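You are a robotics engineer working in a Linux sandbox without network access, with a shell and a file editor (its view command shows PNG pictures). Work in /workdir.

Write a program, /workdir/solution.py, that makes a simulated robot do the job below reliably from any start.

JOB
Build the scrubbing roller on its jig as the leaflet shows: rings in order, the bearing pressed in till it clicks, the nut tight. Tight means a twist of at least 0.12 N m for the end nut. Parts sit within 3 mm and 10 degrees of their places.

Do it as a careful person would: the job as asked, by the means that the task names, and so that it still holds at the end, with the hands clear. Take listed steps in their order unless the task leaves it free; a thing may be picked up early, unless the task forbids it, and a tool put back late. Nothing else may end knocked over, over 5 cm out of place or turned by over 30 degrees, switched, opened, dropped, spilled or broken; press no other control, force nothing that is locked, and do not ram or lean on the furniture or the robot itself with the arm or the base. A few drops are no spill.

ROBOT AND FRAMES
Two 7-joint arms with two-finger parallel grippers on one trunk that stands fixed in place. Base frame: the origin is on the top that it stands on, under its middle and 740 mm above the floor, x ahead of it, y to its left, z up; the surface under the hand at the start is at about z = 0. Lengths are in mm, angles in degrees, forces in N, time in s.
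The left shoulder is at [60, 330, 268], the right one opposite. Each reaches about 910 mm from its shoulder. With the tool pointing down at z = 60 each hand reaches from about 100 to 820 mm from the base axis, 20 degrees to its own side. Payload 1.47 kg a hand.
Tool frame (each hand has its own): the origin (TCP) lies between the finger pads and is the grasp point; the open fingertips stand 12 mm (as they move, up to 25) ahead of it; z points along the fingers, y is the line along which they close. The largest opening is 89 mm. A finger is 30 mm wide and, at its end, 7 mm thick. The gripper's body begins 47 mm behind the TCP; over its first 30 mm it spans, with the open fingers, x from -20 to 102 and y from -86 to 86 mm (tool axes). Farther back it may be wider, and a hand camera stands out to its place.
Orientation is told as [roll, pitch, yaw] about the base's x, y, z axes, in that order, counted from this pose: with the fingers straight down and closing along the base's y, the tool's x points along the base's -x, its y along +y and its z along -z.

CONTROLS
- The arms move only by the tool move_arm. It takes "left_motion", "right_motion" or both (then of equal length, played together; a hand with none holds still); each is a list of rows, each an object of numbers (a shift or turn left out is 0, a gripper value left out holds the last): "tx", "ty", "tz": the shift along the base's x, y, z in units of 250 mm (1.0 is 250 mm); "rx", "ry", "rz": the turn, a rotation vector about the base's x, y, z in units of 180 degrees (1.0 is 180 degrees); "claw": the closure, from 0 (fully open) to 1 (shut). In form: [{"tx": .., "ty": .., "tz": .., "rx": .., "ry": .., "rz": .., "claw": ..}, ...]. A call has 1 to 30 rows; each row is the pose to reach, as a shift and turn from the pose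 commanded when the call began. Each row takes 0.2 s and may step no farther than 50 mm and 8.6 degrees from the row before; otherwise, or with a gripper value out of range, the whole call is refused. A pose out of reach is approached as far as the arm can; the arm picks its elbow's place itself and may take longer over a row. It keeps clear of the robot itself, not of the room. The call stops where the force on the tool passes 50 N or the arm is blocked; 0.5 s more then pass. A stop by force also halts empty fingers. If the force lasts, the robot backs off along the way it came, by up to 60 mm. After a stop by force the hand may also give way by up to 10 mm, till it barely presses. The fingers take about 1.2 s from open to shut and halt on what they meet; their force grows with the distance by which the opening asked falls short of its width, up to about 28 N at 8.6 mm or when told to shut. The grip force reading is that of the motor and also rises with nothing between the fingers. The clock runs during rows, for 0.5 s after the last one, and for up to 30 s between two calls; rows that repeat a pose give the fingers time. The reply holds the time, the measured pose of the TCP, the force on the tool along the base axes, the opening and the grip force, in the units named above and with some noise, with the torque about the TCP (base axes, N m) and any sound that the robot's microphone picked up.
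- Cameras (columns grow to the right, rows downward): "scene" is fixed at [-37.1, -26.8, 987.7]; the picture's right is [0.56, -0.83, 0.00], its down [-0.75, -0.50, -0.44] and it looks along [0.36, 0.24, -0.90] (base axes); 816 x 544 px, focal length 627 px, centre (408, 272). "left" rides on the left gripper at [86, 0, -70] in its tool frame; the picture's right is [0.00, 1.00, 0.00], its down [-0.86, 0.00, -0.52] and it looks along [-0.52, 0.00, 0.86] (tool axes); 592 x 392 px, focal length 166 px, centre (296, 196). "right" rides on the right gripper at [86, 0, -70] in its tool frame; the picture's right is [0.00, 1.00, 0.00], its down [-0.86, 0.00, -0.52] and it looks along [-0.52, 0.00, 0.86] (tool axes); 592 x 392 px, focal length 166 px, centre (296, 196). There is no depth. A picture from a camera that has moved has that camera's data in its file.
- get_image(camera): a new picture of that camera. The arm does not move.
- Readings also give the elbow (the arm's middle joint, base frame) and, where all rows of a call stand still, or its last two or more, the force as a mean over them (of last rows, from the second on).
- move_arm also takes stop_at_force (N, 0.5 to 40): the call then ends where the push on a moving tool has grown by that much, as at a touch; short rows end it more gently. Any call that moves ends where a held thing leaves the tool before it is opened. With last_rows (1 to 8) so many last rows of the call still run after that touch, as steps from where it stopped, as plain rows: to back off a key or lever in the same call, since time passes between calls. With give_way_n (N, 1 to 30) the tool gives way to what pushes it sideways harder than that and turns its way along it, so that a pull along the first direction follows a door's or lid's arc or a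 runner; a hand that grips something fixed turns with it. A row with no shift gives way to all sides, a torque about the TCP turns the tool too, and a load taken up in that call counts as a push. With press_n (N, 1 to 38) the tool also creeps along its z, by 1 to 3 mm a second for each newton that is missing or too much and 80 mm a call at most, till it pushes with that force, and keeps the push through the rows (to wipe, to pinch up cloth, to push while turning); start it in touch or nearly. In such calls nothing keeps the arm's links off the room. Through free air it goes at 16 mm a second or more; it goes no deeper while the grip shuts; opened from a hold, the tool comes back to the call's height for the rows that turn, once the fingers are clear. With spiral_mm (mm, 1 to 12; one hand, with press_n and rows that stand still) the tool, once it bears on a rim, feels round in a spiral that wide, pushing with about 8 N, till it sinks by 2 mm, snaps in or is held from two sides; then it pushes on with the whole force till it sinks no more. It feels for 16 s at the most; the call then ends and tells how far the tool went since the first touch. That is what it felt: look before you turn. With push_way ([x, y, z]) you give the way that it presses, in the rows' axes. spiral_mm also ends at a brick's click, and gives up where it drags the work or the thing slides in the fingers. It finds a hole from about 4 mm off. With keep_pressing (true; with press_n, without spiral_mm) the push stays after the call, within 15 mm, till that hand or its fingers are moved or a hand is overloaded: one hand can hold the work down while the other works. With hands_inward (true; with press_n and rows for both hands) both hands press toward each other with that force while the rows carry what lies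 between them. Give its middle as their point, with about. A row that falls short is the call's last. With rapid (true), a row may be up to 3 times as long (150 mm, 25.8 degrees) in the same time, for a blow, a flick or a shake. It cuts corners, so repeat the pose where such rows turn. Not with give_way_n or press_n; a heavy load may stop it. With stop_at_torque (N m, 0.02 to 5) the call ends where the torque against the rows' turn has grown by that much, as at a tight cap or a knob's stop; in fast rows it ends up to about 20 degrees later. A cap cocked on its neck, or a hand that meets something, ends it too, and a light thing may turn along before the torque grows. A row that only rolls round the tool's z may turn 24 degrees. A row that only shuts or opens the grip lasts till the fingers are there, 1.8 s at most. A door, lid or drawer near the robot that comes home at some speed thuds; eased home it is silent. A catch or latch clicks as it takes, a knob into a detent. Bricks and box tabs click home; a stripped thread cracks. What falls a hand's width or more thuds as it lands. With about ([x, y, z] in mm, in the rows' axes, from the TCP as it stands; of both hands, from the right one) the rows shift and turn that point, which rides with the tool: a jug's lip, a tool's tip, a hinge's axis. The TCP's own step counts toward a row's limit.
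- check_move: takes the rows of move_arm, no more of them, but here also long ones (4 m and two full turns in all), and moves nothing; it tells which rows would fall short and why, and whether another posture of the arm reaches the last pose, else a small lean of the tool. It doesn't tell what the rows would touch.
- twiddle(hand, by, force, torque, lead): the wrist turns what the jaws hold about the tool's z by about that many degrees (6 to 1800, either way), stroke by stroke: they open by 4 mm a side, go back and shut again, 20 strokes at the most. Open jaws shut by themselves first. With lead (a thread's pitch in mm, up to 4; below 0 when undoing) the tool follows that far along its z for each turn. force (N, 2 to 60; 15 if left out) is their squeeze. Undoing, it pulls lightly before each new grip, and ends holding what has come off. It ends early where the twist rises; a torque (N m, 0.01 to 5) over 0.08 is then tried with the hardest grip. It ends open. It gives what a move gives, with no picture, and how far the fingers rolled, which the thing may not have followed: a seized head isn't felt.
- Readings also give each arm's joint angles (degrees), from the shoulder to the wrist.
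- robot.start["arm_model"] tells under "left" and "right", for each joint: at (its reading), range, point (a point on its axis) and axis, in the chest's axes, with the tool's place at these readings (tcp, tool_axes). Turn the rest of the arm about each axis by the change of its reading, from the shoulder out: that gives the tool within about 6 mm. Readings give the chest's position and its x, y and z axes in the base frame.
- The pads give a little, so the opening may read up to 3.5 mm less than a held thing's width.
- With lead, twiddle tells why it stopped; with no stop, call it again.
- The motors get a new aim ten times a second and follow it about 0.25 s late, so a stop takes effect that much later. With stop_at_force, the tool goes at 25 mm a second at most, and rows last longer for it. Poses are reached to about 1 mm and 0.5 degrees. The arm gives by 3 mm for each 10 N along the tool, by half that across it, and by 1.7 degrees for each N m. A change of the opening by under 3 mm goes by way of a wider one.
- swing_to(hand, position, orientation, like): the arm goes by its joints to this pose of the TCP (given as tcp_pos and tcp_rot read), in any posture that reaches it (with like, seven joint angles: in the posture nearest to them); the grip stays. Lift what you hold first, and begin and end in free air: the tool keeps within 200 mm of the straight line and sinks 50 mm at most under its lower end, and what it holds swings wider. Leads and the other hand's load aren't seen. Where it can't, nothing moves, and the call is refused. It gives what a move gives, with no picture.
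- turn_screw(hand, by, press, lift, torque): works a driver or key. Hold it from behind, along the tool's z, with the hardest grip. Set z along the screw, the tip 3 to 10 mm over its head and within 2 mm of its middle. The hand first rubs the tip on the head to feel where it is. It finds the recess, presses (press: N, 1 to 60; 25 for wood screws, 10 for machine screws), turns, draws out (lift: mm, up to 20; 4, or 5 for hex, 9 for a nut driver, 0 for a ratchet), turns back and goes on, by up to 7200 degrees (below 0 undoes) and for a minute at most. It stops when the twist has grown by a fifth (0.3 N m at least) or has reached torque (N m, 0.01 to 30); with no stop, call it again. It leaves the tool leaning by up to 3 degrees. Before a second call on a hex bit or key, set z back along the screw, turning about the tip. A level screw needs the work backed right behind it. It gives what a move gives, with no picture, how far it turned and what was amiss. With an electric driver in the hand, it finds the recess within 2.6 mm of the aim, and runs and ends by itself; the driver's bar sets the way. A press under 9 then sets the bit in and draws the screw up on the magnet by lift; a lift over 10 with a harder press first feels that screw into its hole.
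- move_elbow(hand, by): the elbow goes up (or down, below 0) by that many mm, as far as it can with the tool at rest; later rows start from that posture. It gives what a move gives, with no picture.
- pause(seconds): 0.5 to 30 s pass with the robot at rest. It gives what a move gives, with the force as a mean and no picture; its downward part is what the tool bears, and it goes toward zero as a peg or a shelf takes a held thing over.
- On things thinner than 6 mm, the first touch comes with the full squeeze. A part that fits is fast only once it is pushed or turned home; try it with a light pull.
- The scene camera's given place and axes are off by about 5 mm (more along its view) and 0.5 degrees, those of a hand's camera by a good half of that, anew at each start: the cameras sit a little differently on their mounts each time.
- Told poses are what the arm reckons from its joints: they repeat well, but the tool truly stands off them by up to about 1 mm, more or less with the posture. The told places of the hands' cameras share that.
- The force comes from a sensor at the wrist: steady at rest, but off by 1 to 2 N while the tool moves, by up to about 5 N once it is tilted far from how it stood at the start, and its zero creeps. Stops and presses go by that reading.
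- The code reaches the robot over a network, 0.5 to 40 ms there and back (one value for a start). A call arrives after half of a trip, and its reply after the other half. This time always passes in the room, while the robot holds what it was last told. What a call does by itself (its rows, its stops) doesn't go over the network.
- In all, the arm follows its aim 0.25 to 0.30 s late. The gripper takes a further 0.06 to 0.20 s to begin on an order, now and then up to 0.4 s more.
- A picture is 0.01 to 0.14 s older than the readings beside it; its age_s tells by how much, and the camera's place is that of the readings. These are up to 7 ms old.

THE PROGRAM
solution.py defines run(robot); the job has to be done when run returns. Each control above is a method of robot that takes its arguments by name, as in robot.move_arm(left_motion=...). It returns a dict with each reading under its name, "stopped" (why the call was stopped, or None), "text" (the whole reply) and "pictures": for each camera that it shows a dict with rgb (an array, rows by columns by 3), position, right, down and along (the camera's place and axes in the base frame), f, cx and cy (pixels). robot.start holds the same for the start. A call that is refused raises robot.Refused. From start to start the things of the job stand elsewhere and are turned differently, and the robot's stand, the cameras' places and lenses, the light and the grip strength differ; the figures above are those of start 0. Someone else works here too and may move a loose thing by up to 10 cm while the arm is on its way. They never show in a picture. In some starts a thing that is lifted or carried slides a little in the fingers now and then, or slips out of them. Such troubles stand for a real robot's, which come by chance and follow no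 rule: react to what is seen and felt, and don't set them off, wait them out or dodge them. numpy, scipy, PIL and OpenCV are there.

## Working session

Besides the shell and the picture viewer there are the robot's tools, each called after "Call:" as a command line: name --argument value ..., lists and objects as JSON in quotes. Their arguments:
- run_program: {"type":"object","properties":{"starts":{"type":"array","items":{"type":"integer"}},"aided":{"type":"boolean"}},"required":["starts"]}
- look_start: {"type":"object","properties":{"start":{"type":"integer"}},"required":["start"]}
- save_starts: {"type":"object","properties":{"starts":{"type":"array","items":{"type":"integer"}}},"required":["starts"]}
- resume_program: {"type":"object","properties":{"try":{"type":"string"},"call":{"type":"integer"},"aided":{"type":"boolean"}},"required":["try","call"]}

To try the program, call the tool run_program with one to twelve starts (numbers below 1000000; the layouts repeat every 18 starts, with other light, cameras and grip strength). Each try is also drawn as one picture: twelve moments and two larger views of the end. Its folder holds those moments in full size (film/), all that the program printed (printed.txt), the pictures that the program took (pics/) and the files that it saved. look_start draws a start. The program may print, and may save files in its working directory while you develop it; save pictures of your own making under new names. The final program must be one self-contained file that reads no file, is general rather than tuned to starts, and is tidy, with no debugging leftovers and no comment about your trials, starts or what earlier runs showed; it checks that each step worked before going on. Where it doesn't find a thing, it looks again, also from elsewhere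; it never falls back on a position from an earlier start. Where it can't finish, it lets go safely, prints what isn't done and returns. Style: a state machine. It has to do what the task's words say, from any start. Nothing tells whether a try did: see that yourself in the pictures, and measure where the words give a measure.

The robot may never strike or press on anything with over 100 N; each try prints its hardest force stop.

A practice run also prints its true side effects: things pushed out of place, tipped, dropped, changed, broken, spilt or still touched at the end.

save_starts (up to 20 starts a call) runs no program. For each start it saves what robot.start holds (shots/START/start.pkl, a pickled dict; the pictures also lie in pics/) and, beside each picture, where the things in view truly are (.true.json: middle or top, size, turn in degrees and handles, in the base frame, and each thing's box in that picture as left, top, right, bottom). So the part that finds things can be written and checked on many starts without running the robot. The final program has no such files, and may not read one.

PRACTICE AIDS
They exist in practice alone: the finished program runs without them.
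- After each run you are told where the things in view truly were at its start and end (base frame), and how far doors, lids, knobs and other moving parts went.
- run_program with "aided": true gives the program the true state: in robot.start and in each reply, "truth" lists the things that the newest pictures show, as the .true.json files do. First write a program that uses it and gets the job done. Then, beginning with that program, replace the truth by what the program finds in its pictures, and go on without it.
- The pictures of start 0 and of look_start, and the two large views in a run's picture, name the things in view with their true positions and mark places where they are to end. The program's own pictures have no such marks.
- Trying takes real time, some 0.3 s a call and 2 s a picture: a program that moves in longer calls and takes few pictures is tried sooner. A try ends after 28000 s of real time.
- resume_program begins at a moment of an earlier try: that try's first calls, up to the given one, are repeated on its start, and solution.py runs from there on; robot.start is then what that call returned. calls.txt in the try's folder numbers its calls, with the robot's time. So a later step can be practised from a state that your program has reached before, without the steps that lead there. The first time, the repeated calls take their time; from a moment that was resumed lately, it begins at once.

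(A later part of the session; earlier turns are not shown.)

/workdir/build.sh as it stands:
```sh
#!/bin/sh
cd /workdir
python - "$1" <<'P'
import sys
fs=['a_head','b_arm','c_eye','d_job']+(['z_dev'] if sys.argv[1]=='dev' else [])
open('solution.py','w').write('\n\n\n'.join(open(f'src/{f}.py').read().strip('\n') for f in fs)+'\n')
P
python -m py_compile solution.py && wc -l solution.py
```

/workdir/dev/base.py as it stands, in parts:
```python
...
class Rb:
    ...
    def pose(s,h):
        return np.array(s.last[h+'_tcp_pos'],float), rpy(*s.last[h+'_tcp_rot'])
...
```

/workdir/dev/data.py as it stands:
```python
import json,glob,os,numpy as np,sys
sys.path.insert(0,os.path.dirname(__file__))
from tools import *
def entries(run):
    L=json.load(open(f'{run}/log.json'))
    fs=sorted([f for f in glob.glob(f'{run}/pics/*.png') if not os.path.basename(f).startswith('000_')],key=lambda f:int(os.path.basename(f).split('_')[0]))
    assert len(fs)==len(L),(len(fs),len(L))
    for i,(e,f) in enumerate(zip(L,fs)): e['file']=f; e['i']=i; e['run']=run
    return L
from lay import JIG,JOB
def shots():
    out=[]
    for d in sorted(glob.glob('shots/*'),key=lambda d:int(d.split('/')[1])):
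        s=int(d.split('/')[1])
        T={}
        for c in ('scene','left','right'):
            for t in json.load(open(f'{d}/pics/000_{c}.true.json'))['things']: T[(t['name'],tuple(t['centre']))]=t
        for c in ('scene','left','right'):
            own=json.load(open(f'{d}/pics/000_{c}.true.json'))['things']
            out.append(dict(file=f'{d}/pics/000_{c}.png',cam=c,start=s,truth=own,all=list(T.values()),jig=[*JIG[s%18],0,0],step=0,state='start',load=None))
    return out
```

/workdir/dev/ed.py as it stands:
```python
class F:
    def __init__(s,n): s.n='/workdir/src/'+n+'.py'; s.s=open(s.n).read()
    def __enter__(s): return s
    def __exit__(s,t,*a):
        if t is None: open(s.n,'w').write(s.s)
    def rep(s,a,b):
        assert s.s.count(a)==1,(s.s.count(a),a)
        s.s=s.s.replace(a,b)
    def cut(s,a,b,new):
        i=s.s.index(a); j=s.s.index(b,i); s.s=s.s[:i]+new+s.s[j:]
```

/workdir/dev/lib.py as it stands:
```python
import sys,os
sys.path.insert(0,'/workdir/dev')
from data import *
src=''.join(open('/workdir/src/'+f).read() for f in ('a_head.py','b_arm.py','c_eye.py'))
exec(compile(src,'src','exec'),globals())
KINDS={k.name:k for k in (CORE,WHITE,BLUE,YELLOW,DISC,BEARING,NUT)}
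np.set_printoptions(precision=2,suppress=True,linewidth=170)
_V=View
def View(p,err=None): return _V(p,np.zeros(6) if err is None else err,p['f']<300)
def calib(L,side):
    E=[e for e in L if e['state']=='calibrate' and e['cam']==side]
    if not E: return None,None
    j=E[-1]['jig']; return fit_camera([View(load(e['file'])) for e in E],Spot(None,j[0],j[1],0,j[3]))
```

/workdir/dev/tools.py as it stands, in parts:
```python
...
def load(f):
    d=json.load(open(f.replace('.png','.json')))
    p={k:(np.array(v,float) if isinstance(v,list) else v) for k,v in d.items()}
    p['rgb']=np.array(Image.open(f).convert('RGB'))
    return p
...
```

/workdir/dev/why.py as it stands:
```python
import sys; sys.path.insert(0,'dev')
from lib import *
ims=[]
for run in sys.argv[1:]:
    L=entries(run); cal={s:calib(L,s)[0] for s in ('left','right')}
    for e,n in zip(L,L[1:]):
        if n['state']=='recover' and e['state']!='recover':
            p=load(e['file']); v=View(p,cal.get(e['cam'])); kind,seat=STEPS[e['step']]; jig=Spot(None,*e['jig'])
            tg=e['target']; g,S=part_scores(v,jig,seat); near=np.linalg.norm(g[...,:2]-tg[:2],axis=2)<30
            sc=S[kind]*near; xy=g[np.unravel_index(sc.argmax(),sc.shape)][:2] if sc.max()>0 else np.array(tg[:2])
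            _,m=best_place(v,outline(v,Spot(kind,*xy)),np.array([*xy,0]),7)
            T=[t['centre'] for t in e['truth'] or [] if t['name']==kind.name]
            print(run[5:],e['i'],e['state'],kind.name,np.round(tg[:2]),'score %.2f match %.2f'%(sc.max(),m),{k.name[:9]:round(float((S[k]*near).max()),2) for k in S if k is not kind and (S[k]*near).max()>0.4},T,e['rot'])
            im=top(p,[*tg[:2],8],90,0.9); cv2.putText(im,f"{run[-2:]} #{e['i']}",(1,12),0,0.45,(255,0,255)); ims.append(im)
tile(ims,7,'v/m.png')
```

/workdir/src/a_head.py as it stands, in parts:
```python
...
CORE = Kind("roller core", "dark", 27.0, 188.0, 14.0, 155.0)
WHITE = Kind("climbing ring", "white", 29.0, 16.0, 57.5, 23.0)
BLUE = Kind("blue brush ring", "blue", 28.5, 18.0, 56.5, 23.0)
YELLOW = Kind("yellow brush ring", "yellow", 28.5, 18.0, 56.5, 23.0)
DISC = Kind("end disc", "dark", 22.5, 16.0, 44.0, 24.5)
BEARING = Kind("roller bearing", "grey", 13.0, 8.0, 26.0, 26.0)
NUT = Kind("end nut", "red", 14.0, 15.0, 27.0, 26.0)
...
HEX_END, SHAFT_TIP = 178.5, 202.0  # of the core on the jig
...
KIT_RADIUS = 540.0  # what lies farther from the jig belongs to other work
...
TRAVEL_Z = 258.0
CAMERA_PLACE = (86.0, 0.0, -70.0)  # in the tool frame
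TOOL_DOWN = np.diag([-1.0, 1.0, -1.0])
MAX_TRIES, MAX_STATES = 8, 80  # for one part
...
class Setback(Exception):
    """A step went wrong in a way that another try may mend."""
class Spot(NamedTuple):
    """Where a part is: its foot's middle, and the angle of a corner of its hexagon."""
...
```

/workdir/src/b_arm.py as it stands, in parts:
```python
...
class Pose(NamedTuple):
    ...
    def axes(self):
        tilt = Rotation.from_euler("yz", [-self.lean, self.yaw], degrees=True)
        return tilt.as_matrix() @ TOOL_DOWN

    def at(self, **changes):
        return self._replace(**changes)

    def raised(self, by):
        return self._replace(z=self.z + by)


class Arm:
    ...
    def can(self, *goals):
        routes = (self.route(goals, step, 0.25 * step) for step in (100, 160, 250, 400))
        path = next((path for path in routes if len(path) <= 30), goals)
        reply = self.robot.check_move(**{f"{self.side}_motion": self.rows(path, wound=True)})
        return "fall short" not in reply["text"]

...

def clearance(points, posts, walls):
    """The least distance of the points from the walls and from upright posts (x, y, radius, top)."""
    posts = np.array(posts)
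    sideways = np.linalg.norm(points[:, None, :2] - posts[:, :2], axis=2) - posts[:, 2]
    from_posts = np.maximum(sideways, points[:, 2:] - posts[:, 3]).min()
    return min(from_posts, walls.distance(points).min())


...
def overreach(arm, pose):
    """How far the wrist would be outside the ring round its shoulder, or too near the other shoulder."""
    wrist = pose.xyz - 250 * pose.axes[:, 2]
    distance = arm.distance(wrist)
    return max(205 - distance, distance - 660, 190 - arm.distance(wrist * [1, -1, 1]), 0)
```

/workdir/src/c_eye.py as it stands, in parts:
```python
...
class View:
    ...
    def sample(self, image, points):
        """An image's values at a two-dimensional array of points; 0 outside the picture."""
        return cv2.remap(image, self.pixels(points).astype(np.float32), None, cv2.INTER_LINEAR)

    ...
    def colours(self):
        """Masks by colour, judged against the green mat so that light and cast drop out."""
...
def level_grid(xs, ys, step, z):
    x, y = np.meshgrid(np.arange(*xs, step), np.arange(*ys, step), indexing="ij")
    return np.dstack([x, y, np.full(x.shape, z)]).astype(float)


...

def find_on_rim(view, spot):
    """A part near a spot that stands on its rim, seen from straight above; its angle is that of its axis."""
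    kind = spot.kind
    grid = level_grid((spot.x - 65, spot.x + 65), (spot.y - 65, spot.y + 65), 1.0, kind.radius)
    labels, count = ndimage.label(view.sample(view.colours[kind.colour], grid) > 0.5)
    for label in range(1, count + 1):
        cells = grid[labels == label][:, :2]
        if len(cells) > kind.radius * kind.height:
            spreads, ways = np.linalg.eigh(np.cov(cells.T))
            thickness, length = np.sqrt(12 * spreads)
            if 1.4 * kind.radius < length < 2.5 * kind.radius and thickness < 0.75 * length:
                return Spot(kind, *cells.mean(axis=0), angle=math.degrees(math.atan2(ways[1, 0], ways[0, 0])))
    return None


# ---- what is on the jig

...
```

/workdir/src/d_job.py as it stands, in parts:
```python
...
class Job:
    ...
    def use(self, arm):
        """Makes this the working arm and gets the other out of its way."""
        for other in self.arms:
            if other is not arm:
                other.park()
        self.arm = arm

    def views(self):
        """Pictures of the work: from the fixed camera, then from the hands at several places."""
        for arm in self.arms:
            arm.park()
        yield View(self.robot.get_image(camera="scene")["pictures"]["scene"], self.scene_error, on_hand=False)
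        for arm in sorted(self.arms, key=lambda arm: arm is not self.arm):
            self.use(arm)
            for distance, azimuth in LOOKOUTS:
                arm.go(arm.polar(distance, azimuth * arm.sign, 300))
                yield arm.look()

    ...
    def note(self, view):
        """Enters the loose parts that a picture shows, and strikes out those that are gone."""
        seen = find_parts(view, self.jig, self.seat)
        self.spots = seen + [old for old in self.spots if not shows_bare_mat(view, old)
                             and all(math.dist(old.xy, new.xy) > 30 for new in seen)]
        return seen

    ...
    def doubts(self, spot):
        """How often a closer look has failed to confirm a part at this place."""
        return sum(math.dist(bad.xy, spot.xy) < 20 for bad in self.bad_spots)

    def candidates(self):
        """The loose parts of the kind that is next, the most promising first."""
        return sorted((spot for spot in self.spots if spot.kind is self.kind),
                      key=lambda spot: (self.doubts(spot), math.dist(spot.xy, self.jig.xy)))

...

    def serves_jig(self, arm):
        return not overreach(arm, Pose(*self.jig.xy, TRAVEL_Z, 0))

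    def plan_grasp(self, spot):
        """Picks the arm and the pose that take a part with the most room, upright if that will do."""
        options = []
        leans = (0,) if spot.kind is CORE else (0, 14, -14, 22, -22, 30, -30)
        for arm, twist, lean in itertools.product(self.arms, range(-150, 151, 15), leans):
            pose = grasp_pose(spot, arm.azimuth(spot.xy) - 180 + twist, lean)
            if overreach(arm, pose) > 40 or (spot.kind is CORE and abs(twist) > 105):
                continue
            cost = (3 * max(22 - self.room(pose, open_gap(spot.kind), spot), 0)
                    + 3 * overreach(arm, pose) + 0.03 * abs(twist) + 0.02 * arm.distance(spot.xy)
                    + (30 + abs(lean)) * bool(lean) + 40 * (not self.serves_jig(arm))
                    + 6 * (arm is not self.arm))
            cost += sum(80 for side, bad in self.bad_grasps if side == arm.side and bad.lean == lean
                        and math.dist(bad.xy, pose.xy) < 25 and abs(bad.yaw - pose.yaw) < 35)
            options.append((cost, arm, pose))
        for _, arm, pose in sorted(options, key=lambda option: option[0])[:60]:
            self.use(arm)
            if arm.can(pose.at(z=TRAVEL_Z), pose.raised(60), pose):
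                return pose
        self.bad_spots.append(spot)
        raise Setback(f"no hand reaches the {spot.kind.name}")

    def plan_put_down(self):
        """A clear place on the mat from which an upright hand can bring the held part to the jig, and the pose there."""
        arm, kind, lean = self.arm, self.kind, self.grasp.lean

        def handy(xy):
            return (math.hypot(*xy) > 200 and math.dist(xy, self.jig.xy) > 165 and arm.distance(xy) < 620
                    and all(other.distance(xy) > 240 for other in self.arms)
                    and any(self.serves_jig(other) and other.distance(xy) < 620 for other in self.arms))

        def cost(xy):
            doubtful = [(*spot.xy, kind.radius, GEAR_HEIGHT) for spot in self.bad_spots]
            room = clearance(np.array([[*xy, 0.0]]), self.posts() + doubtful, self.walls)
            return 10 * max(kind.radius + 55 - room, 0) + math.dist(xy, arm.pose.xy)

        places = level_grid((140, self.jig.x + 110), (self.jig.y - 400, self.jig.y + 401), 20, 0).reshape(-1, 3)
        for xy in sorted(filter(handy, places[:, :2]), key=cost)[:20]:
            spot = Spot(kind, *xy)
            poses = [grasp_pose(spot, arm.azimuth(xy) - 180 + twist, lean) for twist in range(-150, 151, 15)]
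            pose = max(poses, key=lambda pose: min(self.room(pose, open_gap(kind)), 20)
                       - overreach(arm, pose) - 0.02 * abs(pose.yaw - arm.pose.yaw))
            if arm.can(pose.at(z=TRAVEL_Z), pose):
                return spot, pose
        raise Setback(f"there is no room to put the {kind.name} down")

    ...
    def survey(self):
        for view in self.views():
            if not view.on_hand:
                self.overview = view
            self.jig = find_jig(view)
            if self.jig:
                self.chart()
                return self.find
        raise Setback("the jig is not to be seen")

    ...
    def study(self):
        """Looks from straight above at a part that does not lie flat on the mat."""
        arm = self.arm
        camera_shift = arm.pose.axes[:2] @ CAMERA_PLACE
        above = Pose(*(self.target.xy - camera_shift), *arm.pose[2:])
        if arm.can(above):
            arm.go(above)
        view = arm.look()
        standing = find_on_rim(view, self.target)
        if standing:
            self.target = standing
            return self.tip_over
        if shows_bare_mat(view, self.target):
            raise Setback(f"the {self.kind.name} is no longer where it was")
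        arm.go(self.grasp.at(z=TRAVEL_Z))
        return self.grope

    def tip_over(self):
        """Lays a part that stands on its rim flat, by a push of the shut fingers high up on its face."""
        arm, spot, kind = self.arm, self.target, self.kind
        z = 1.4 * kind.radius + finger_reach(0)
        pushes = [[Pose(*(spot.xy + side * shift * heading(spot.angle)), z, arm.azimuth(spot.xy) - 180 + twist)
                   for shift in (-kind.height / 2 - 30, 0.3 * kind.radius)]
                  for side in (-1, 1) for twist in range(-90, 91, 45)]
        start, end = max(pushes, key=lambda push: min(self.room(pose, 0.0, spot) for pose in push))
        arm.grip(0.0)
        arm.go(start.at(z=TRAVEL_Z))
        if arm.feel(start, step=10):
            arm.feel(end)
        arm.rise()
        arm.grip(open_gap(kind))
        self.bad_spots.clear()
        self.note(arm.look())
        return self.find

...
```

```bash
cd /workdir && grep -n "passed its\|hardest" runs/021_start31/dev.txt | head -3 | cut -c1-260; sed -n 866,890p runs/021_start27/dev.txt | cut -c1-130; sed -n 345,353p runs/021_start27/dev.txt | cut -c1-150;  sed -n 350,357p runs/021_start32/dev.txt | cut -c1-200; python dev/why.py runs/021_start27 runs/021_start31 runs/021_start32 | cut -c1-200 | grep -v "search climbing"
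```

```text
337:    488 r [508.9, -433.9, 118.7] [-1.0, 49.3, 15.9] F [-0.4, 0.5, -0.2] gap 79.2 {'stop_at_force': 4.0} ['the right wrist leant on something, up to 17 N', 'stopped in row 9 (right hand): the force on the tool passed its limit at 50 N (the readings are from
639:    866 r [430.3, 24.3, 111.8] [-0.3, 51.7, -137.2] F [-0.8, 0.6, -0.1] gap 48.3 {'stop_at_force': 4.0} ['the right forearm leant on something, up to 55 N', 'hardest press of base, trunk or arm so far: 31 N', 'stopped in row 14 (right hand): the arm was bl
640:    868 r [430.3, 24.4, 111.9] [-0.3, 51.7, -137.2] F [-0.7, 0.6, -0.1] gap 0.0  ['hardest press of base, trunk or arm so far: 31 N']
    1202 r [425.3, -342.2, 258.2] [0.0, 0.2, 178.1] F [0.1, 0.4, 0.0] gap 49.0  ['hardest press of base, trunk or arm so far: 50 N
    pic#167 right 
[11] study   
    1203 r [337.1, -339.6, 258.2] [0.0, 0.5, 178.1] F [-0.4, -0.1, 0.6] gap 49.0  ['hardest press of base, trunk or arm so far: 50
    pic#168 right 
[11] tip_over   
    1205 r [336.9, -339.3, 258.0] [-0.1, 0.2, 178.1] F [-0.3, 0.1, 0.2] gap 0.0  ['hardest press of base, trunk or arm so far: 50 
    1208 r [393.6, -329.1, 258.5] [0.1, 0.0, 86.2] F [-0.3, 0.2, 0.4] gap 0.0  ['hardest press of base, trunk or arm so far: 50 N'
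    1217 r [393.5, -329.5, 44.0] [0.1, 0.0, 86.3] F [-0.5, 0.0, 0.4] gap 0.0 {'stop_at_force': 4.0} ['hardest press of base, trunk
    1219 r [421.8, -351.7, 44.4] [0.1, 0.0, 86.3] F [-0.1, 0.1, 0.0] gap 0.0 {'stop_at_force': 4.0} ['hardest press of base, trunk
    1221 r [422.2, -351.3, 258.3] [-0.4, -0.3, 86.4] F [-0.5, 0.4, 0.3] gap 0.0  ['hardest press of base, trunk or arm so far: 50 
    1222 r [421.8, -351.4, 257.9] [-0.2, -0.2, 86.4] F [-0.2, -0.1, 0.2] gap 49.7  ['hardest press of base, trunk or arm so far: 5
    pic#169 right 
[11] find end nut  
[11] choose   
[11] approach  [440.0, -350.1, 0.0, 0.0] 
    1224 r [421.8, -351.3, 257.9] [-0.2, -0.2, 86.4] F [0.0, 0.2, 0.1] gap 49.7  ['hardest press of base, trunk or arm so far: 50 
    1226 r [440.0, -349.9, 257.5] [-0.1, 0.0, 147.1] F [-0.2, 0.0, 0.4] gap 49.7  ['hardest press of base, trunk or arm so far: 50
    pic#170 right 
[11] close_in   
    1227 r [434.3, -347.3, 257.6] [0.1, 0.1, 147.0] F [-0.2, 0.1, 0.3] gap 49.7 {'stop_at_force': 4.0} ['hardest press of base, tr
    1235 r [434.8, -347.8, 65.7] [0.1, 0.0, 147.0] F [0.0, 0.1, 0.6] gap 49.7 {'stop_at_force': 5} ['hardest press of base, trunk 
    pic#171 right 
Setback: the end nut is not under the hand.
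[11] recover   
    509 l [520.4, -243.9, 257.8] [0.2, -30.1, -6.3] F [-0.3, 0.8, -0.2] gap 78.8  
    509 l [515.1, -251.9, 258.2] [0.2, -30.1, -6.8] F [-0.4, 0.7, -0.2] gap 78.8  
    pic#64 left 
[4] close_in   
    516 l [515.2, -252.3, 112.3] [0.2, -30.1, -6.8] F [0.1, 0.8, -0.3] gap 78.8 {'stop_at_force': 5} 
    pic#65 left 
    521 l [521.6, -266.2, 58.2] [-3.0, -31.8, -5.5] F [-0.2, 0.6, 0.0] gap 78.8 {'stop_at_force': 5} ['the left wrist leant on something, up to 50 N',
Setback: the hand met something on its way to the blue brush ring.
[4] recover   
[5] take  [410.0, -142.6, 0.0, 18.0] 
    504 l [410.7, -142.9, 23.0] [0.0, -0.1, 126.4] F [0.5, 0.0, 0.0] gap 57.0  
[5] carry   
    507 l [410.5, -142.8, 258.3] [0.0, -0.1, 126.3] F [-0.1, 0.0, -0.3] gap 53.8  ['heard: thud']
    508 l [398.6, -119.5, 258.6] [-0.1, 0.2, 128.1] F [0.4, -0.2, 1.2] gap 0.0  ['stopped in row 3 (left hand): the held thing left the tool; the commanded pose is now the measured one']
Setback: the blue brush ring slipped out of the hand.
[5] recover   
    510 l [398.5, -119.3, 257.3] [-0.1, 0.1, 128.1] F [0.3, 0.1, 0.2] gap 78.4  
021_start27 30 close_in blue brush ring [ 472. -228.] score 1.00 match 0.46 {} [[321.0, -563.0, 9.0], [345.0, 20.0, 9.0], [228.0, -423.0, 9.0], [473.0, -229.0, 9.0]] [-0.1, 0.0, -31.3]
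021_start27 33 close_in blue brush ring [ 498. -235.] score 1.00 match 0.20 {} [[321.0, -563.0, 9.0], [345.0, 20.0, 9.0], [228.0, -423.0, 9.0], [489.0, -238.0, 29.0]] [0.3, -14.0, -18.9]
021_start27 37 close_in blue brush ring [345.  20.] score 0.20 match 0.11 {} [[321.0, -563.0, 9.0], [303.0, 84.0, 9.0], [228.0, -423.0, 9.0], [489.0, -238.0, 29.0]] [-0.1, -0.2, -128.8]
021_start27 39 approach blue brush ring [ 468. -278.] score 0.26 match 0.24 {} [[321.0, -563.0, 9.0], [291.0, 103.0, 9.0], [228.0, -423.0, 9.0], [489.0, -238.0, 29.0]] [0.1, 0.0, 37.3]
021_start27 56 close_in blue brush ring [ 492. -240.] score 0.60 match 0.22 {} [[321.0, -563.0, 9.0], [291.0, 103.0, 9.0], [350.0, -200.0, 59.0], [489.0, -238.0, 29.0]] [-0.1, -0.1, 41.8]
021_start27 65 close_in blue brush ring [ 518. -253.] score 1.00 match 0.50 {} [[321.0, -563.0, 9.0], [291.0, 103.0, 9.0], [350.0, -200.0, 59.0], [521.0, -253.0, 9.0]] [0.2, -30.1, -6.8]
021_start27 78 close_in blue brush ring [290. 103.] score 0.41 match 0.55 {} [[321.0, -563.0, 9.0], [291.0, 103.0, 9.0], [350.0, -200.0, 59.0], [350.0, -200.0, 95.0]] [0.0, 0.0, -87.8]
021_start27 81 close_in blue brush ring [290.  80.] score 0.96 match 0.24 {} [[321.0, -563.0, 9.0], [293.0, 84.0, 29.0], [350.0, -200.0, 59.0], [350.0, -200.0, 95.0]] [0.2, 0.0, -119.2]
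021_start27 96 close_in blue brush ring [290.  80.] score 0.95 match 0.21 {} [[350.0, -200.0, 113.0], [293.0, 84.0, 29.0], [350.0, -200.0, 59.0], [350.0, -200.0, 95.0]] [0.1, 0.0, -119.2]
021_start27 100 approach blue brush ring [300. 120.] score 0.50 match 0.19 {} [[350.0, -200.0, 113.0], [293.0, 84.0, 29.0], [350.0, -200.0, 59.0], [350.0, -200.0, 95.0]] [0.2, -0.1, -102.6]
021_start27 128 approach end disc [520. -65.] score 0.32 match 0.26 {} [[488.0, -44.0, 8.0]] [-0.3, -30.2, 0.1]
021_start27 140 close_in roller bearing [ 441. -130.] score 0.56 match 0.85 {} [[442.0, -132.0, 4.0]] [0.0, 0.0, -122.5]
021_start27 154 close_in end nut [ 440. -360.] score 0.76 match 0.69 {'roller be': 0.45} [[441.0, -360.0, 8.0]] [0.0, 0.1, 145.5]
021_start27 157 close_in end nut [ 422. -345.] score 1.00 match 0.20 {} [[423.0, -345.0, 13.0]] [-0.1, -0.1, 177.6]
021_start27 171 close_in end nut [ 435. -348.] score 1.00 match 0.19 {} [[437.0, -349.0, 13.0]] [0.1, 0.0, 147.0]
021_start27 185 close_in end nut [ 448. -350.] score 1.00 match 0.20 {} [[446.0, -351.0, 13.0]] [0.3, -0.2, 132.0]
021_start27 194 close_in end nut [ 455. -350.] score 1.00 match 0.20 {} [[454.0, -352.0, 13.0]] [-0.1, 0.1, 131.7]
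021_start27 203 close_in end nut [ 468. -353.] score 1.00 match 0.18 {} [[466.0, -353.0, 13.0]] [0.1, 0.1, 41.9]
021_start27 212 close_in end nut [ 478. -355.] score 1.00 match 0.22 {} [[476.0, -355.0, 13.0]] [0.1, 0.0, 26.4]
021_start31 21 close_in climbing ring [ 248. -263.] score 0.08 match 0.65 {} [[251.0, -262.0, 8.0], [160.0, -147.0, 8.0]] [-0.2, 0.0, -176.3]
021_start31 30 close_in blue brush ring [275. -87.] score 1.00 match 0.45 {} [[154.0, -17.0, 9.0], [420.0, -17.0, 9.0], [502.0, -436.0, 9.0], [276.0, -87.0, 9.0]] [0.0, 0.0, 102.3]
021_start31 33 close_in blue brush ring [270. -63.] score 1.00 match 0.18 {} [[154.0, -17.0, 9.0], [420.0, -17.0, 9.0], [502.0, -436.0, 9.0], [275.0, -68.0, 28.0]] [0.0, 0.0, 118.6]
021_start31 49 close_in blue brush ring [272. -75.] score 0.98 match 0.17 {} [[154.0, -17.0, 9.0], [350.0, -200.0, 59.0], [502.0, -436.0, 9.0], [275.0, -68.0, 28.0]] [0.0, 0.0, -100.4]
021_start31 58 close_in blue brush ring [272. -73.] score 0.98 match 0.21 {} [[350.0, -200.0, 95.0], [350.0, -200.0, 59.0], [502.0, -436.0, 9.0], [275.0, -68.0, 28.0]] [0.1, -0.1, -99.5]
021_start31 62 close_in blue brush ring [ 501. -436.] score 1.00 match 0.37 {} [[350.0, -200.0, 95.0], [350.0, -200.0, 59.0], [502.0, -436.0, 9.0], [275.0, -68.0, 28.0]] [-0.1, 0.2, 16.8]
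021_start31 77 close_in blue brush ring [270. -75.] score 0.95 match 0.20 {} [[350.0, -200.0, 95.0], [350.0, -200.0, 59.0], [350.0, -200.0, 113.0], [275.0, -68.0, 28.0]] [0.0, -0.2, -114.2]
021_start31 103 close_in climbing ring [ 160. -147.] score 0.11 match 0.59 {} [[350.0, -200.0, 42.0], [160.0, -147.0, 8.0]] [0.0, 0.1, -168.9]
021_start31 119 close_in roller bearing [442.  20.] score 0.50 match 0.13 {} [[443.0, 20.0, 4.0]] [0.1, 0.0, -137.7]
021_start32 16 close_in roller core [130. -78.] score 0.98 match 0.39 {'roller be': 0.4, 'end disc': 0.67} [[130.0, -79.0, 94.0]] [0.0, 0.0, -70.1]
021_start32 24 close_in climbing ring [290. -74.] score 0.49 match 0.62 {} [[258.0, 193.0, 8.0], [290.0, -75.0, 8.0]] [-0.1, 0.0, -117.5]
021_start32 33 close_in blue brush ring [389. -33.] score 0.99 match 0.45 {} [[411.0, -143.0, 9.0], [265.0, 346.0, 9.0], [389.0, -33.0, 9.0], [96.0, 93.0, 9.0]] [0.1, -0.1, 132.6]
021_start32 48 close_in blue brush ring [98. 93.] score 0.00 match 0.04 {} [[411.0, -143.0, 9.0], [265.0, 346.0, 9.0], [300.0, 50.0, 59.0], [143.0, 171.0, 9.0]] [0.1, -0.1, -110.3]
021_start32 60 close_in blue brush ring [ 411. -143.] score 1.00 match 0.44 {} [[411.0, -143.0, 9.0], [265.0, 346.0, 9.0], [300.0, 50.0, 59.0], [300.0, 50.0, 95.0]] [0.0, -0.1, 126.4]Traceback (most recent call last):
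  File "/workdir/dev/why.py", line 9, in <module>
    tg=e['target']; g,S=part_scores(v,jig,seat); near=np.linalg.norm(g[...,:2]-tg[:2],axis=2)<30
                                                                               ~~^^^^
TypeError: 'NoneType' object is not subscriptable
```

View /workdir/v/m.png

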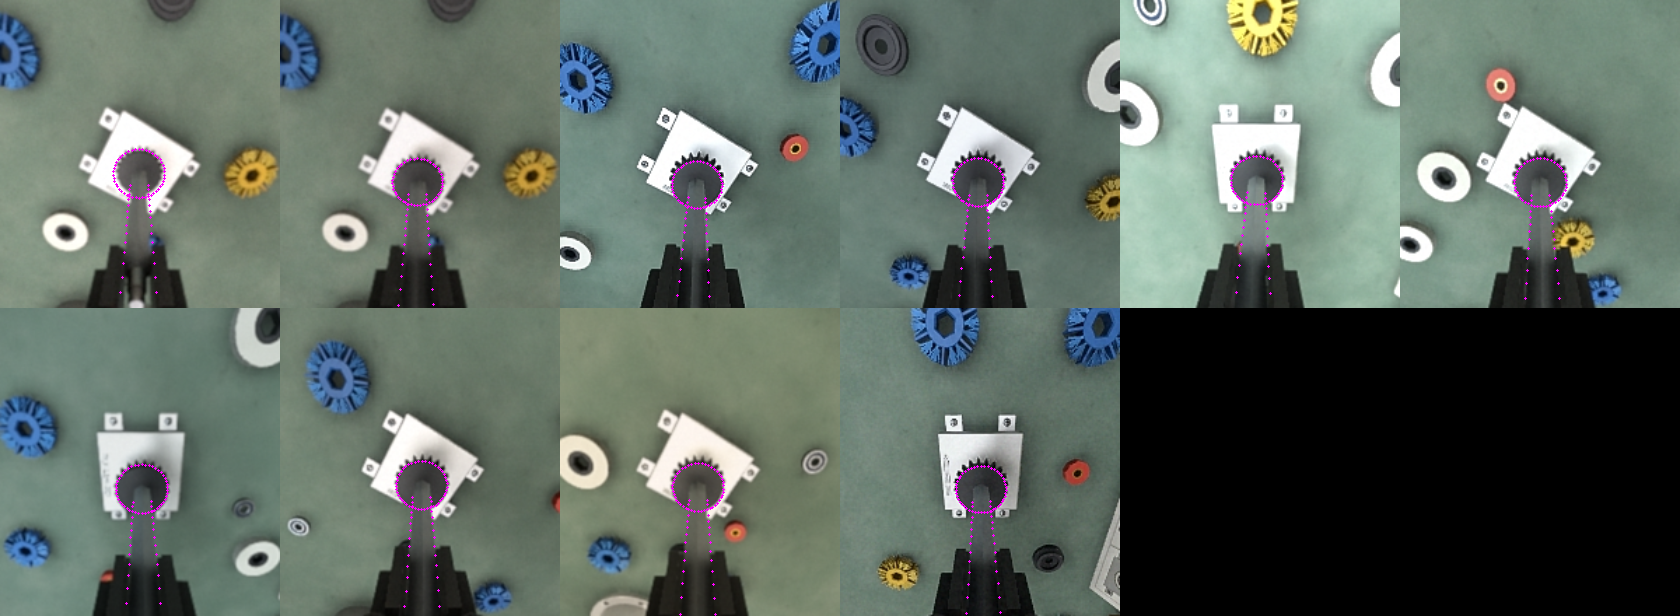

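```bash
cd /workdir && sed -n 336,356p runs/021_start27/dev.txt | cut -c1-420; grep -l "leant" runs/*/printed.txt runs/*/dev.txt; python - <<'P'
import pickle,glob,numpy as np
s=pickle.load(open(glob.glob('shots/*/start.pkl')[0],'rb')); m=s['arm_model']['left']
print({k:np.round(v,1).tolist() for k,v in m.items() if not isinstance(v,str)})
P
```

```text
    pic#62 right 
[4] approach  [522.5, -245.1, 0.0, 0.0] 
    497 r [189.3, -638.2, 327.4] [0.0, -0.8, 117.9] F [0.3, 0.3, 0.5] gap 78.5  
    498 r [173.1, -640.0, 330.1] [0.1, 0.1, 109.8] F [-0.2, -0.6, -0.1] gap 78.5  
    499 l [173.6, 640.8, 330.1] [0.0, -0.3, -110.0] F [-0.4, 0.8, -0.4] gap 78.8  
    505 l [649.1, 63.4, 273.8] [-0.1, -23.6, 50.9] F [-0.4, 0.8, -0.2] gap 78.8  
    507 l [520.9, -243.8, 258.2] [0.3, -30.2, -6.4] F [0.0, 1.2, -0.1] gap 78.8  
    pic#63 left 
[4] approach  [517.5, -252.6, 0.0, 0.0] 
    509 l [520.4, -243.9, 257.8] [0.2, -30.1, -6.3] F [-0.3, 0.8, -0.2] gap 78.8  
    509 l [515.1, -251.9, 258.2] [0.2, -30.1, -6.8] F [-0.4, 0.7, -0.2] gap 78.8  
    pic#64 left 
[4] close_in   
    516 l [515.2, -252.3, 112.3] [0.2, -30.1, -6.8] F [0.1, 0.8, -0.3] gap 78.8 {'stop_at_force': 5} 
    pic#65 left 
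    521 l [521.6, -266.2, 58.2] [-3.0, -31.8, -5.5] F [-0.2, 0.6, 0.0] gap 78.8 {'stop_at_force': 5} ['the left wrist leant on something, up to 50 N', 'hardest press of base, trunk or arm so far: 50 N', 'stopped in row 9 (left hand): the arm was blocked (hand on something outside); the commanded pose is now the m']
Setback: the hand met something on its way to the blue brush ring.
[4] recover   
    522 l [522.0, -265.8, 58.2] [-3.0, -31.9, -5.4] F [-0.1, 0.6, 0.0] gap 78.8  ['hardest press of base, trunk or arm so far: 50 N']
    523 l [522.3, -265.7, 257.5] [-0.2, -31.7, -5.4] F [0.3, 0.7, 0.1] gap 78.8  ['hardest press of base, trunk or arm so far: 50 N']
    pic#66 left 
runs/021_start27/dev.txt
runs/021_start31/dev.txtTraceback (most recent call last):
  File "<stdin>", line 3, in <module>
    return _wrapfunc(a, 'round', decimals=decimals, out=out)
    return _wrapit(obj, method, *args, **kwds)
    result = getattr(arr, method)(*args, **kwds)
numpy._core._exceptions._UFuncOutputCastingError: Cannot cast ufunc 'multiply' output from dtype('float64') to dtype('bool') with casting rule 'same_kind'
```

View /workdir/runs/021_start27/film.png

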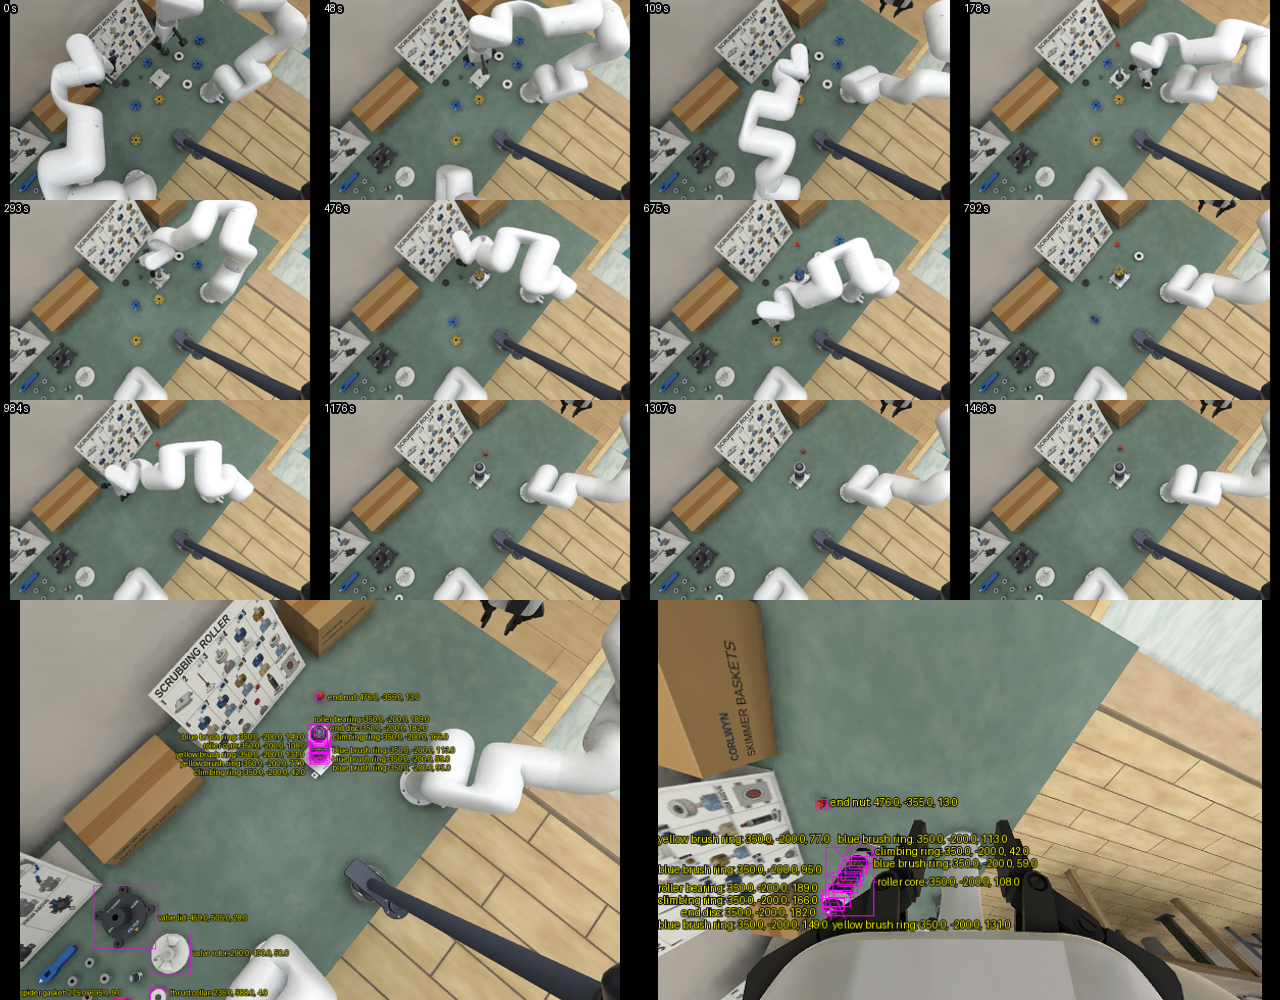

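```bash
cd /workdir && python - <<'P'
import pickle,glob,numpy as np
s=pickle.load(open(glob.glob('shots/*/start.pkl')[0],'rb'))
for side in ('left',):
    m=s['arm_model'][side]
    for k,v in m.items(): print(k,v)
    tcp=np.array(m['tcp']); A=np.array(m['tool_axes'])
    for p,a in zip(m['point'],m['axis']): print(np.round(np.array(p)-tcp), a)
print(s['chest position'],s['left_tcp_pos'])
P
grep -h -B1 -A0 "set_aside" runs/019*/printed.txt runs/018*/printed.txt runs/02*/dev.txt runs/020*/printed.txt | grep " [lr] \[" | awk '{print $2,$3,$4,$5,$6,$7,$8}' | grep -E "\], ?|, -?(1[0-9]|2[0-9]|3[0-9])\.[0-9], " | head -40
```

```text
at [78.29, -22.38, -58.48, 120.77, -19.92, 72.42, -151.94]
range [[-175.0, 175.0], [-116.0, 118.0], [-175.0, 175.0], [-3.0, 181.0], [-175.0, 175.0], [-95.0, 178.0], [-175.0, 175.0]]
point [[60.0, 330.0, 0.0], [60.0, 330.0, 0.0], [37.4, 439.2, 271.0], [86.3, 423.4, 281.4], [406.2, 282.6, 247.4], [406.2, 282.6, 247.4], [473.3, 246.9, 150.4]]
axis [[0.0, 0.0, -1.0], [0.9792, 0.2029, 0.0], [0.0772, -0.3728, -0.9247], [0.352, 0.8779, -0.3245], [-0.841, 0.4488, 0.302], [0.4709, 0.8822, 0.0002], [-0.0001, -0.0002, 1.0]]
slides [False, False, False, False, False, False, False]
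tcp [473.3, 246.9, 0.6]
tool_axes [[-1.0, 0.0005, -0.0001], [0.0005, 1.0, 0.0002], [0.0001, 0.0002, -1.0]]
[-413.   83.   -1.] [0.0, 0.0, -1.0]
[-413.   83.   -1.] [0.9792, 0.2029, 0.0]
[-436.  192.  270.] [0.0772, -0.3728, -0.9247]
[-387.  176.  281.] [0.352, 0.8779, -0.3245]
[-67.  36. 247.] [-0.841, 0.4488, 0.302]
[-67.  36. 247.] [0.4709, 0.8822, 0.0002]
[  0.   0. 150.] [-0.0001, -0.0002, 1.0]
[-0.2, -0.0, 268.0] [473.4, 246.6, 268.5]
l [142.2, 234.6, 27.2] [-0.1, -21.9, 146.1]
l [183.9, 402.9, 26.2] [-0.2, -14.0, -149.1]
r [512.4, 80.7, 25.9] [-0.1, -13.9, -2.6]
r [464.3, -6.5, 27.2] [-0.1, -22.0, -6.4]
r [44.1, -194.9, 27.6] [-0.2, -22.0, -97.2]
r [182.0, -254.0, 27.0] [-0.2, -21.9, -148.3]
r [204.0, -429.9, 26.1] [0.1, -14.0, 130.2]
r [227.1, -345.2, 27.5] [0.1, -14.0, 143.7]
r [198.2, -281.3, 27.0] [-0.3, -22.0, -162.3]
r [519.1, -248.9, 27.2] [0.1, -22.0, -19.8]
r [487.2, -39.3, 28.5] [0.2, -22.1, -25.0]
r [507.1, -364.1, 29.5] [0.0, -22.1, 26.0]
r [151.5, -260.9, 27.0] [0.0, -22.3, -144.4]
r [518.0, 11.6, 29.5] [0.2, -21.9, -7.9]
r [158.1, -254.6, 27.4] [-0.1, -21.9, -141.7]
l [142.1, 172.5, 26.2] [0.0, -13.9, 118.6]
l [447.2, 365.6, 26.3] [0.1, -14.0, 35.0]
l [222.3, 254.7, 26.6] [-0.1, -13.9, 108.9]
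l [489.7, 411.9, 27.4] [0.2, -21.9, 41.0]
r [163.7, -261.3, 27.7] [0.0, -22.2, -146.4]
l [115.9, 228.8, 27.8] [-0.1, -30.2, 117.4]
l [440.0, 38.5, 22.8] [0.0, -0.1, 142.6]
r [435.0, 35.9, 22.9] [0.0, -0.1, -135.3]
l [153.0, 265.2, 28.1] [0.0, -30.2, 145.7]
l [167.2, 194.2, 28.8] [-0.1, -13.9, 129.0]
l [547.1, -7.5, 29.9] [-0.1, -30.2, -5.0]
```

```bash
cd /workdir && cat > /tmp/p.py <<'P'
import sys; sys.path.insert(0,'dev')
from ed import F
with F('b_arm') as f:
    f.rep('''def clearance(''','''def forearm_points(arm, pose):
    """Points along the forearm, from the wrist joint, which stands off the tool's axis toward the elbow."""
    back = -pose.axes[:, 2]
    neck = pose.xyz + WRIST_BACK * back
    elbow = np.append(0.65 * arm.shoulder + 0.35 * neck[:2], 520)
    aside = elbow - neck - ((elbow - neck) @ back) * back
    return np.linspace(neck + WRIST_OFFSET * aside / np.linalg.norm(aside), elbow, 10)


def clearance(''')
    f.rep('wrist = pose.xyz - 250 * pose.axes[:, 2]','wrist = pose.xyz - WRIST_BACK * pose.axes[:, 2]')
with F('a_head') as f:
    f.rep('''TOOL_DOWN =''','''WRIST_BACK, WRIST_OFFSET, WRIST_RADIUS = 247.0, 76.0, 63.0
TOOL_DOWN =''')
with F('c_eye') as f:
    f.cut('def find_on_rim','    labels, count','''def find_on_rim(view, spot, reach):
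    """The parts near a spot that stand on their rims, seen from above; the angle is that of the axis."""
    kind = spot.kind
    grid = level_grid((spot.x - reach, spot.x + reach), (spot.y - reach, spot.y + reach), 1.0, kind.radius)
''')
    f.cut('    labels, count','# ---- what is on the jig','''    labels, count = ndimage.label(view.sample(view.colours[kind.colour], grid) > 0.5)
    found = []
    for label in np.flatnonzero(np.bincount(labels.ravel()) > kind.radius * kind.height):
        cells = grid[labels == label][:, :2]
        spreads, ways = np.linalg.eigh(np.cov(cells.T))
        thickness, length = np.sqrt(12 * spreads)
        if 1.4 * kind.radius < length < 2.5 * kind.radius and thickness < 0.75 * length:
            found.append(Spot(kind, *cells.mean(axis=0), angle=math.degrees(math.atan2(ways[1, 0], ways[0, 0]))))
    return found


''')
    f.rep('labels, count = ndimage','labels, _ = ndimage')
with F('d_job') as f:
    f.rep('''    def serves_jig(''','''    def forearm_clear(self, arm, pose):
        """Whether the wrist and forearm, whose touch the robot does not feel, miss the core."""
        posts = [post for post in self.posts() if post[3] <= SHAFT_TIP]
        return clearance(forearm_points(arm, pose), posts, self.walls) > WRIST_RADIUS

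    def serves_jig(''')
    f.rep('''            self.use(arm)
            if arm.can(pose.at(z=TRAVEL_Z), pose.raised(60), pose):
                return pose
''','''            self.use(arm)
            if arm.can(pose.at(z=TRAVEL_Z), pose.raised(60), pose):
                return pose
''')
    f.rep('''            if overreach(arm, pose) > 40 or (spot.kind is CORE and abs(twist) > 105):
                continue
''','''            if overreach(arm, pose) > 40 or (spot.kind is CORE and abs(twist) > 105) or not self.forearm_clear(arm, pose):
                continue
''')
    f.rep('''                       - overreach(arm, pose) - 0.02 * abs(pose.yaw - arm.pose.yaw))
            if arm.can(''','''                       - overreach(arm, pose) - 0.02 * abs(pose.yaw - arm.pose.yaw)
                       - 100 * (not self.forearm_clear(arm, pose)))
            if self.forearm_clear(arm, pose) and arm.can(''')
    f.rep('''        standing = find_on_rim(view, self.target)
        if standing:
            self.target = standing
''','''        standing = find_on_rim(view, self.target, reach=65)
        if standing:
            self.target = standing[0]
''')
    f.rep('0.3 * kind.radius)]','kind.radius)]')
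    f.rep('''        for view in self.views():
            if any(spot.kind is self.kind and not self.doubts(spot) for spot in self.note(view)):
                break
        if not self.candidates():
            raise Setback(f"no {self.kind.name} is to be seen")
''','''        """Looks round for the part that is next; failing one that lies flat, for one on its rim."""
        standing = []
        for view in self.views():
            if any(spot.kind is self.kind and not self.doubts(spot) for spot in self.note(view)):
                return self.choose
            if view.on_hand:
                standing += find_on_rim(view, Spot(self.kind, *view.position[:2]), reach=200)
        standing = [spot for spot in standing if 80 < math.dist(spot.xy, self.jig.xy) < KIT_RADIUS
                    and clearance(np.array([spot[1:4]]), self.posts(spot), self.walls) > 0]
        self.spots += standing
        self.bad_spots += standing
        if not self.candidates():
            raise Setback(f"no {self.kind.name} is to be seen")
''')
P
python /tmp/p.py && ./build.sh dev
cat > /tmp/q.py <<'P'
import sys; sys.path.insert(0,'dev')
from lib import *
import time
for run,step in (('runs/021_start32',8),('runs/021_start27',11)):
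  L=entries(run); cal={s:calib(L,s)[0] for s in ('left','right')}; n=0
  for e in L:
    if e['state']=='search' and e['step']==step and e['cam']!='scene' and n<12:
        n+=1
        v=View(load(e['file']),cal[e['cam']]); t=time.time()
        print(e['i'],[(k.name[-7:],np.round(r[1:3]).tolist()) for k in (WHITE,BLUE,YELLOW,DISC,BEARING,NUT) for r in find_on_rim(v,Spot(k,*v.position[:2]),200) if 80<math.dist(r.xy,e['jig'][:2])<540],round(time.time()-t,2))
  print([(t['name'],t['centre']) for t in L[-1]['truth'] if t['centre'][2]<35])
P
python /tmp/q.py
```

```text
1404 solution.py
80 [('nd disc', [554.0, -4.0]), ('nd disc', [567.0, 97.0]), ('nd disc', [576.0, 210.0]), ('nd disc', [615.0, -44.0])] 0.11
81 [('ng ring', [276.0, -102.0]), ('nd disc', [285.0, -90.0])] 0.11
82 [('ng ring', [276.0, -91.0]), ('bearing', [195.0, 63.0])] 0.12
83 [('sh ring', [610.0, 332.0])] 0.09
84 [] 0.1
85 [] 0.09
86 [('nd disc', [559.0, -128.0]), ('nd disc', [574.0, -17.0]), ('nd disc', [642.0, 19.0])] 0.09
87 [('ng ring', [279.0, -99.0]), ('nd disc', [288.0, -88.0])] 0.1
88 [('nd disc', [536.0, -59.0]), ('end nut', [208.0, -58.0])] 0.1
89 [] 0.09
90 [] 0.09
91 [] 0.1
[('climbing ring', [283.0, -93.0, 29.0]), ('end disc', [418.0, 108.0, 8.0]), ('roller bearing', [191.0, 74.0, 4.0]), ('end nut', [207.0, -60.0, 8.0]), ('valve lid', [409.0, 755.0, 28.0]), ('thrust collar', [185.0, 838.0, 4.0]), ('spider gasket', [225.0, 945.0, 9.0])]
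160 [('sh ring', [657.0, -114.0]), ('sh ring', [658.0, 1.0]), ('sh ring', [655.0, -229.0]), ('nd disc', [590.0, -298.0]), ('nd disc', [628.0, -224.0]), ('nd disc', [652.0, -18.0]), ('bearing', [411.0, -323.0]), ('end nut', [408.0, -334.0])] 0.1
161 [] 0.1
162 [('nd disc', [573.0, -12.0])] 0.09
163 [('nd disc', [624.0, -292.0]), ('end nut', [432.0, -350.0])] 0.1
164 [] 0.1
165 [] 0.08
174 [('sh ring', [656.0, -115.0]), ('sh ring', [657.0, -1.0]), ('sh ring', [655.0, -230.0]), ('nd disc', [590.0, -297.0]), ('nd disc', [628.0, -224.0]), ('nd disc', [651.0, -17.0]), ('bearing', [427.0, -329.0]), ('end nut', [422.0, -336.0])] 0.1
175 [] 0.09
176 [('nd disc', [572.0, -12.0])] 0.09
177 [('nd disc', [624.0, -292.0]), ('end nut', [446.0, -355.0])] 0.09
178 [] 0.09
179 [] 0.09
[('end nut', [476.0, -355.0, 13.0]), ('thrust collar', [235.0, 588.0, 4.0]), ('spider gasket', [275.0, 695.0, 9.0])]
```

```bash
cd /workdir && cat > /tmp/p.py <<'P'
import sys; sys.path.insert(0,'dev')
from ed import F
with F('d_job') as f:
    f.rep('self.posts(spot), self.walls) > 0]','self.posts(), self.walls) > 0]')
with F('z_dev') as f:
    f.rep("FAULT_P=[1]+[0.0]*8+[0.0]*3; STAND=[1,2,3,5,8,10,11]","FAULT_P=[0]*12; STAND=[]")
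    f.rep("if not l.startswith(('left','right','chest','time_s','stops so'))","if not l.startswith(('left','right','chest','time_s','stops so','hardest'))")
    f.rep("LIMIT=4000","LIMIT=9000")
P
python /tmp/p.py && ./build.sh dev
```

```text
1404 solution.py
```

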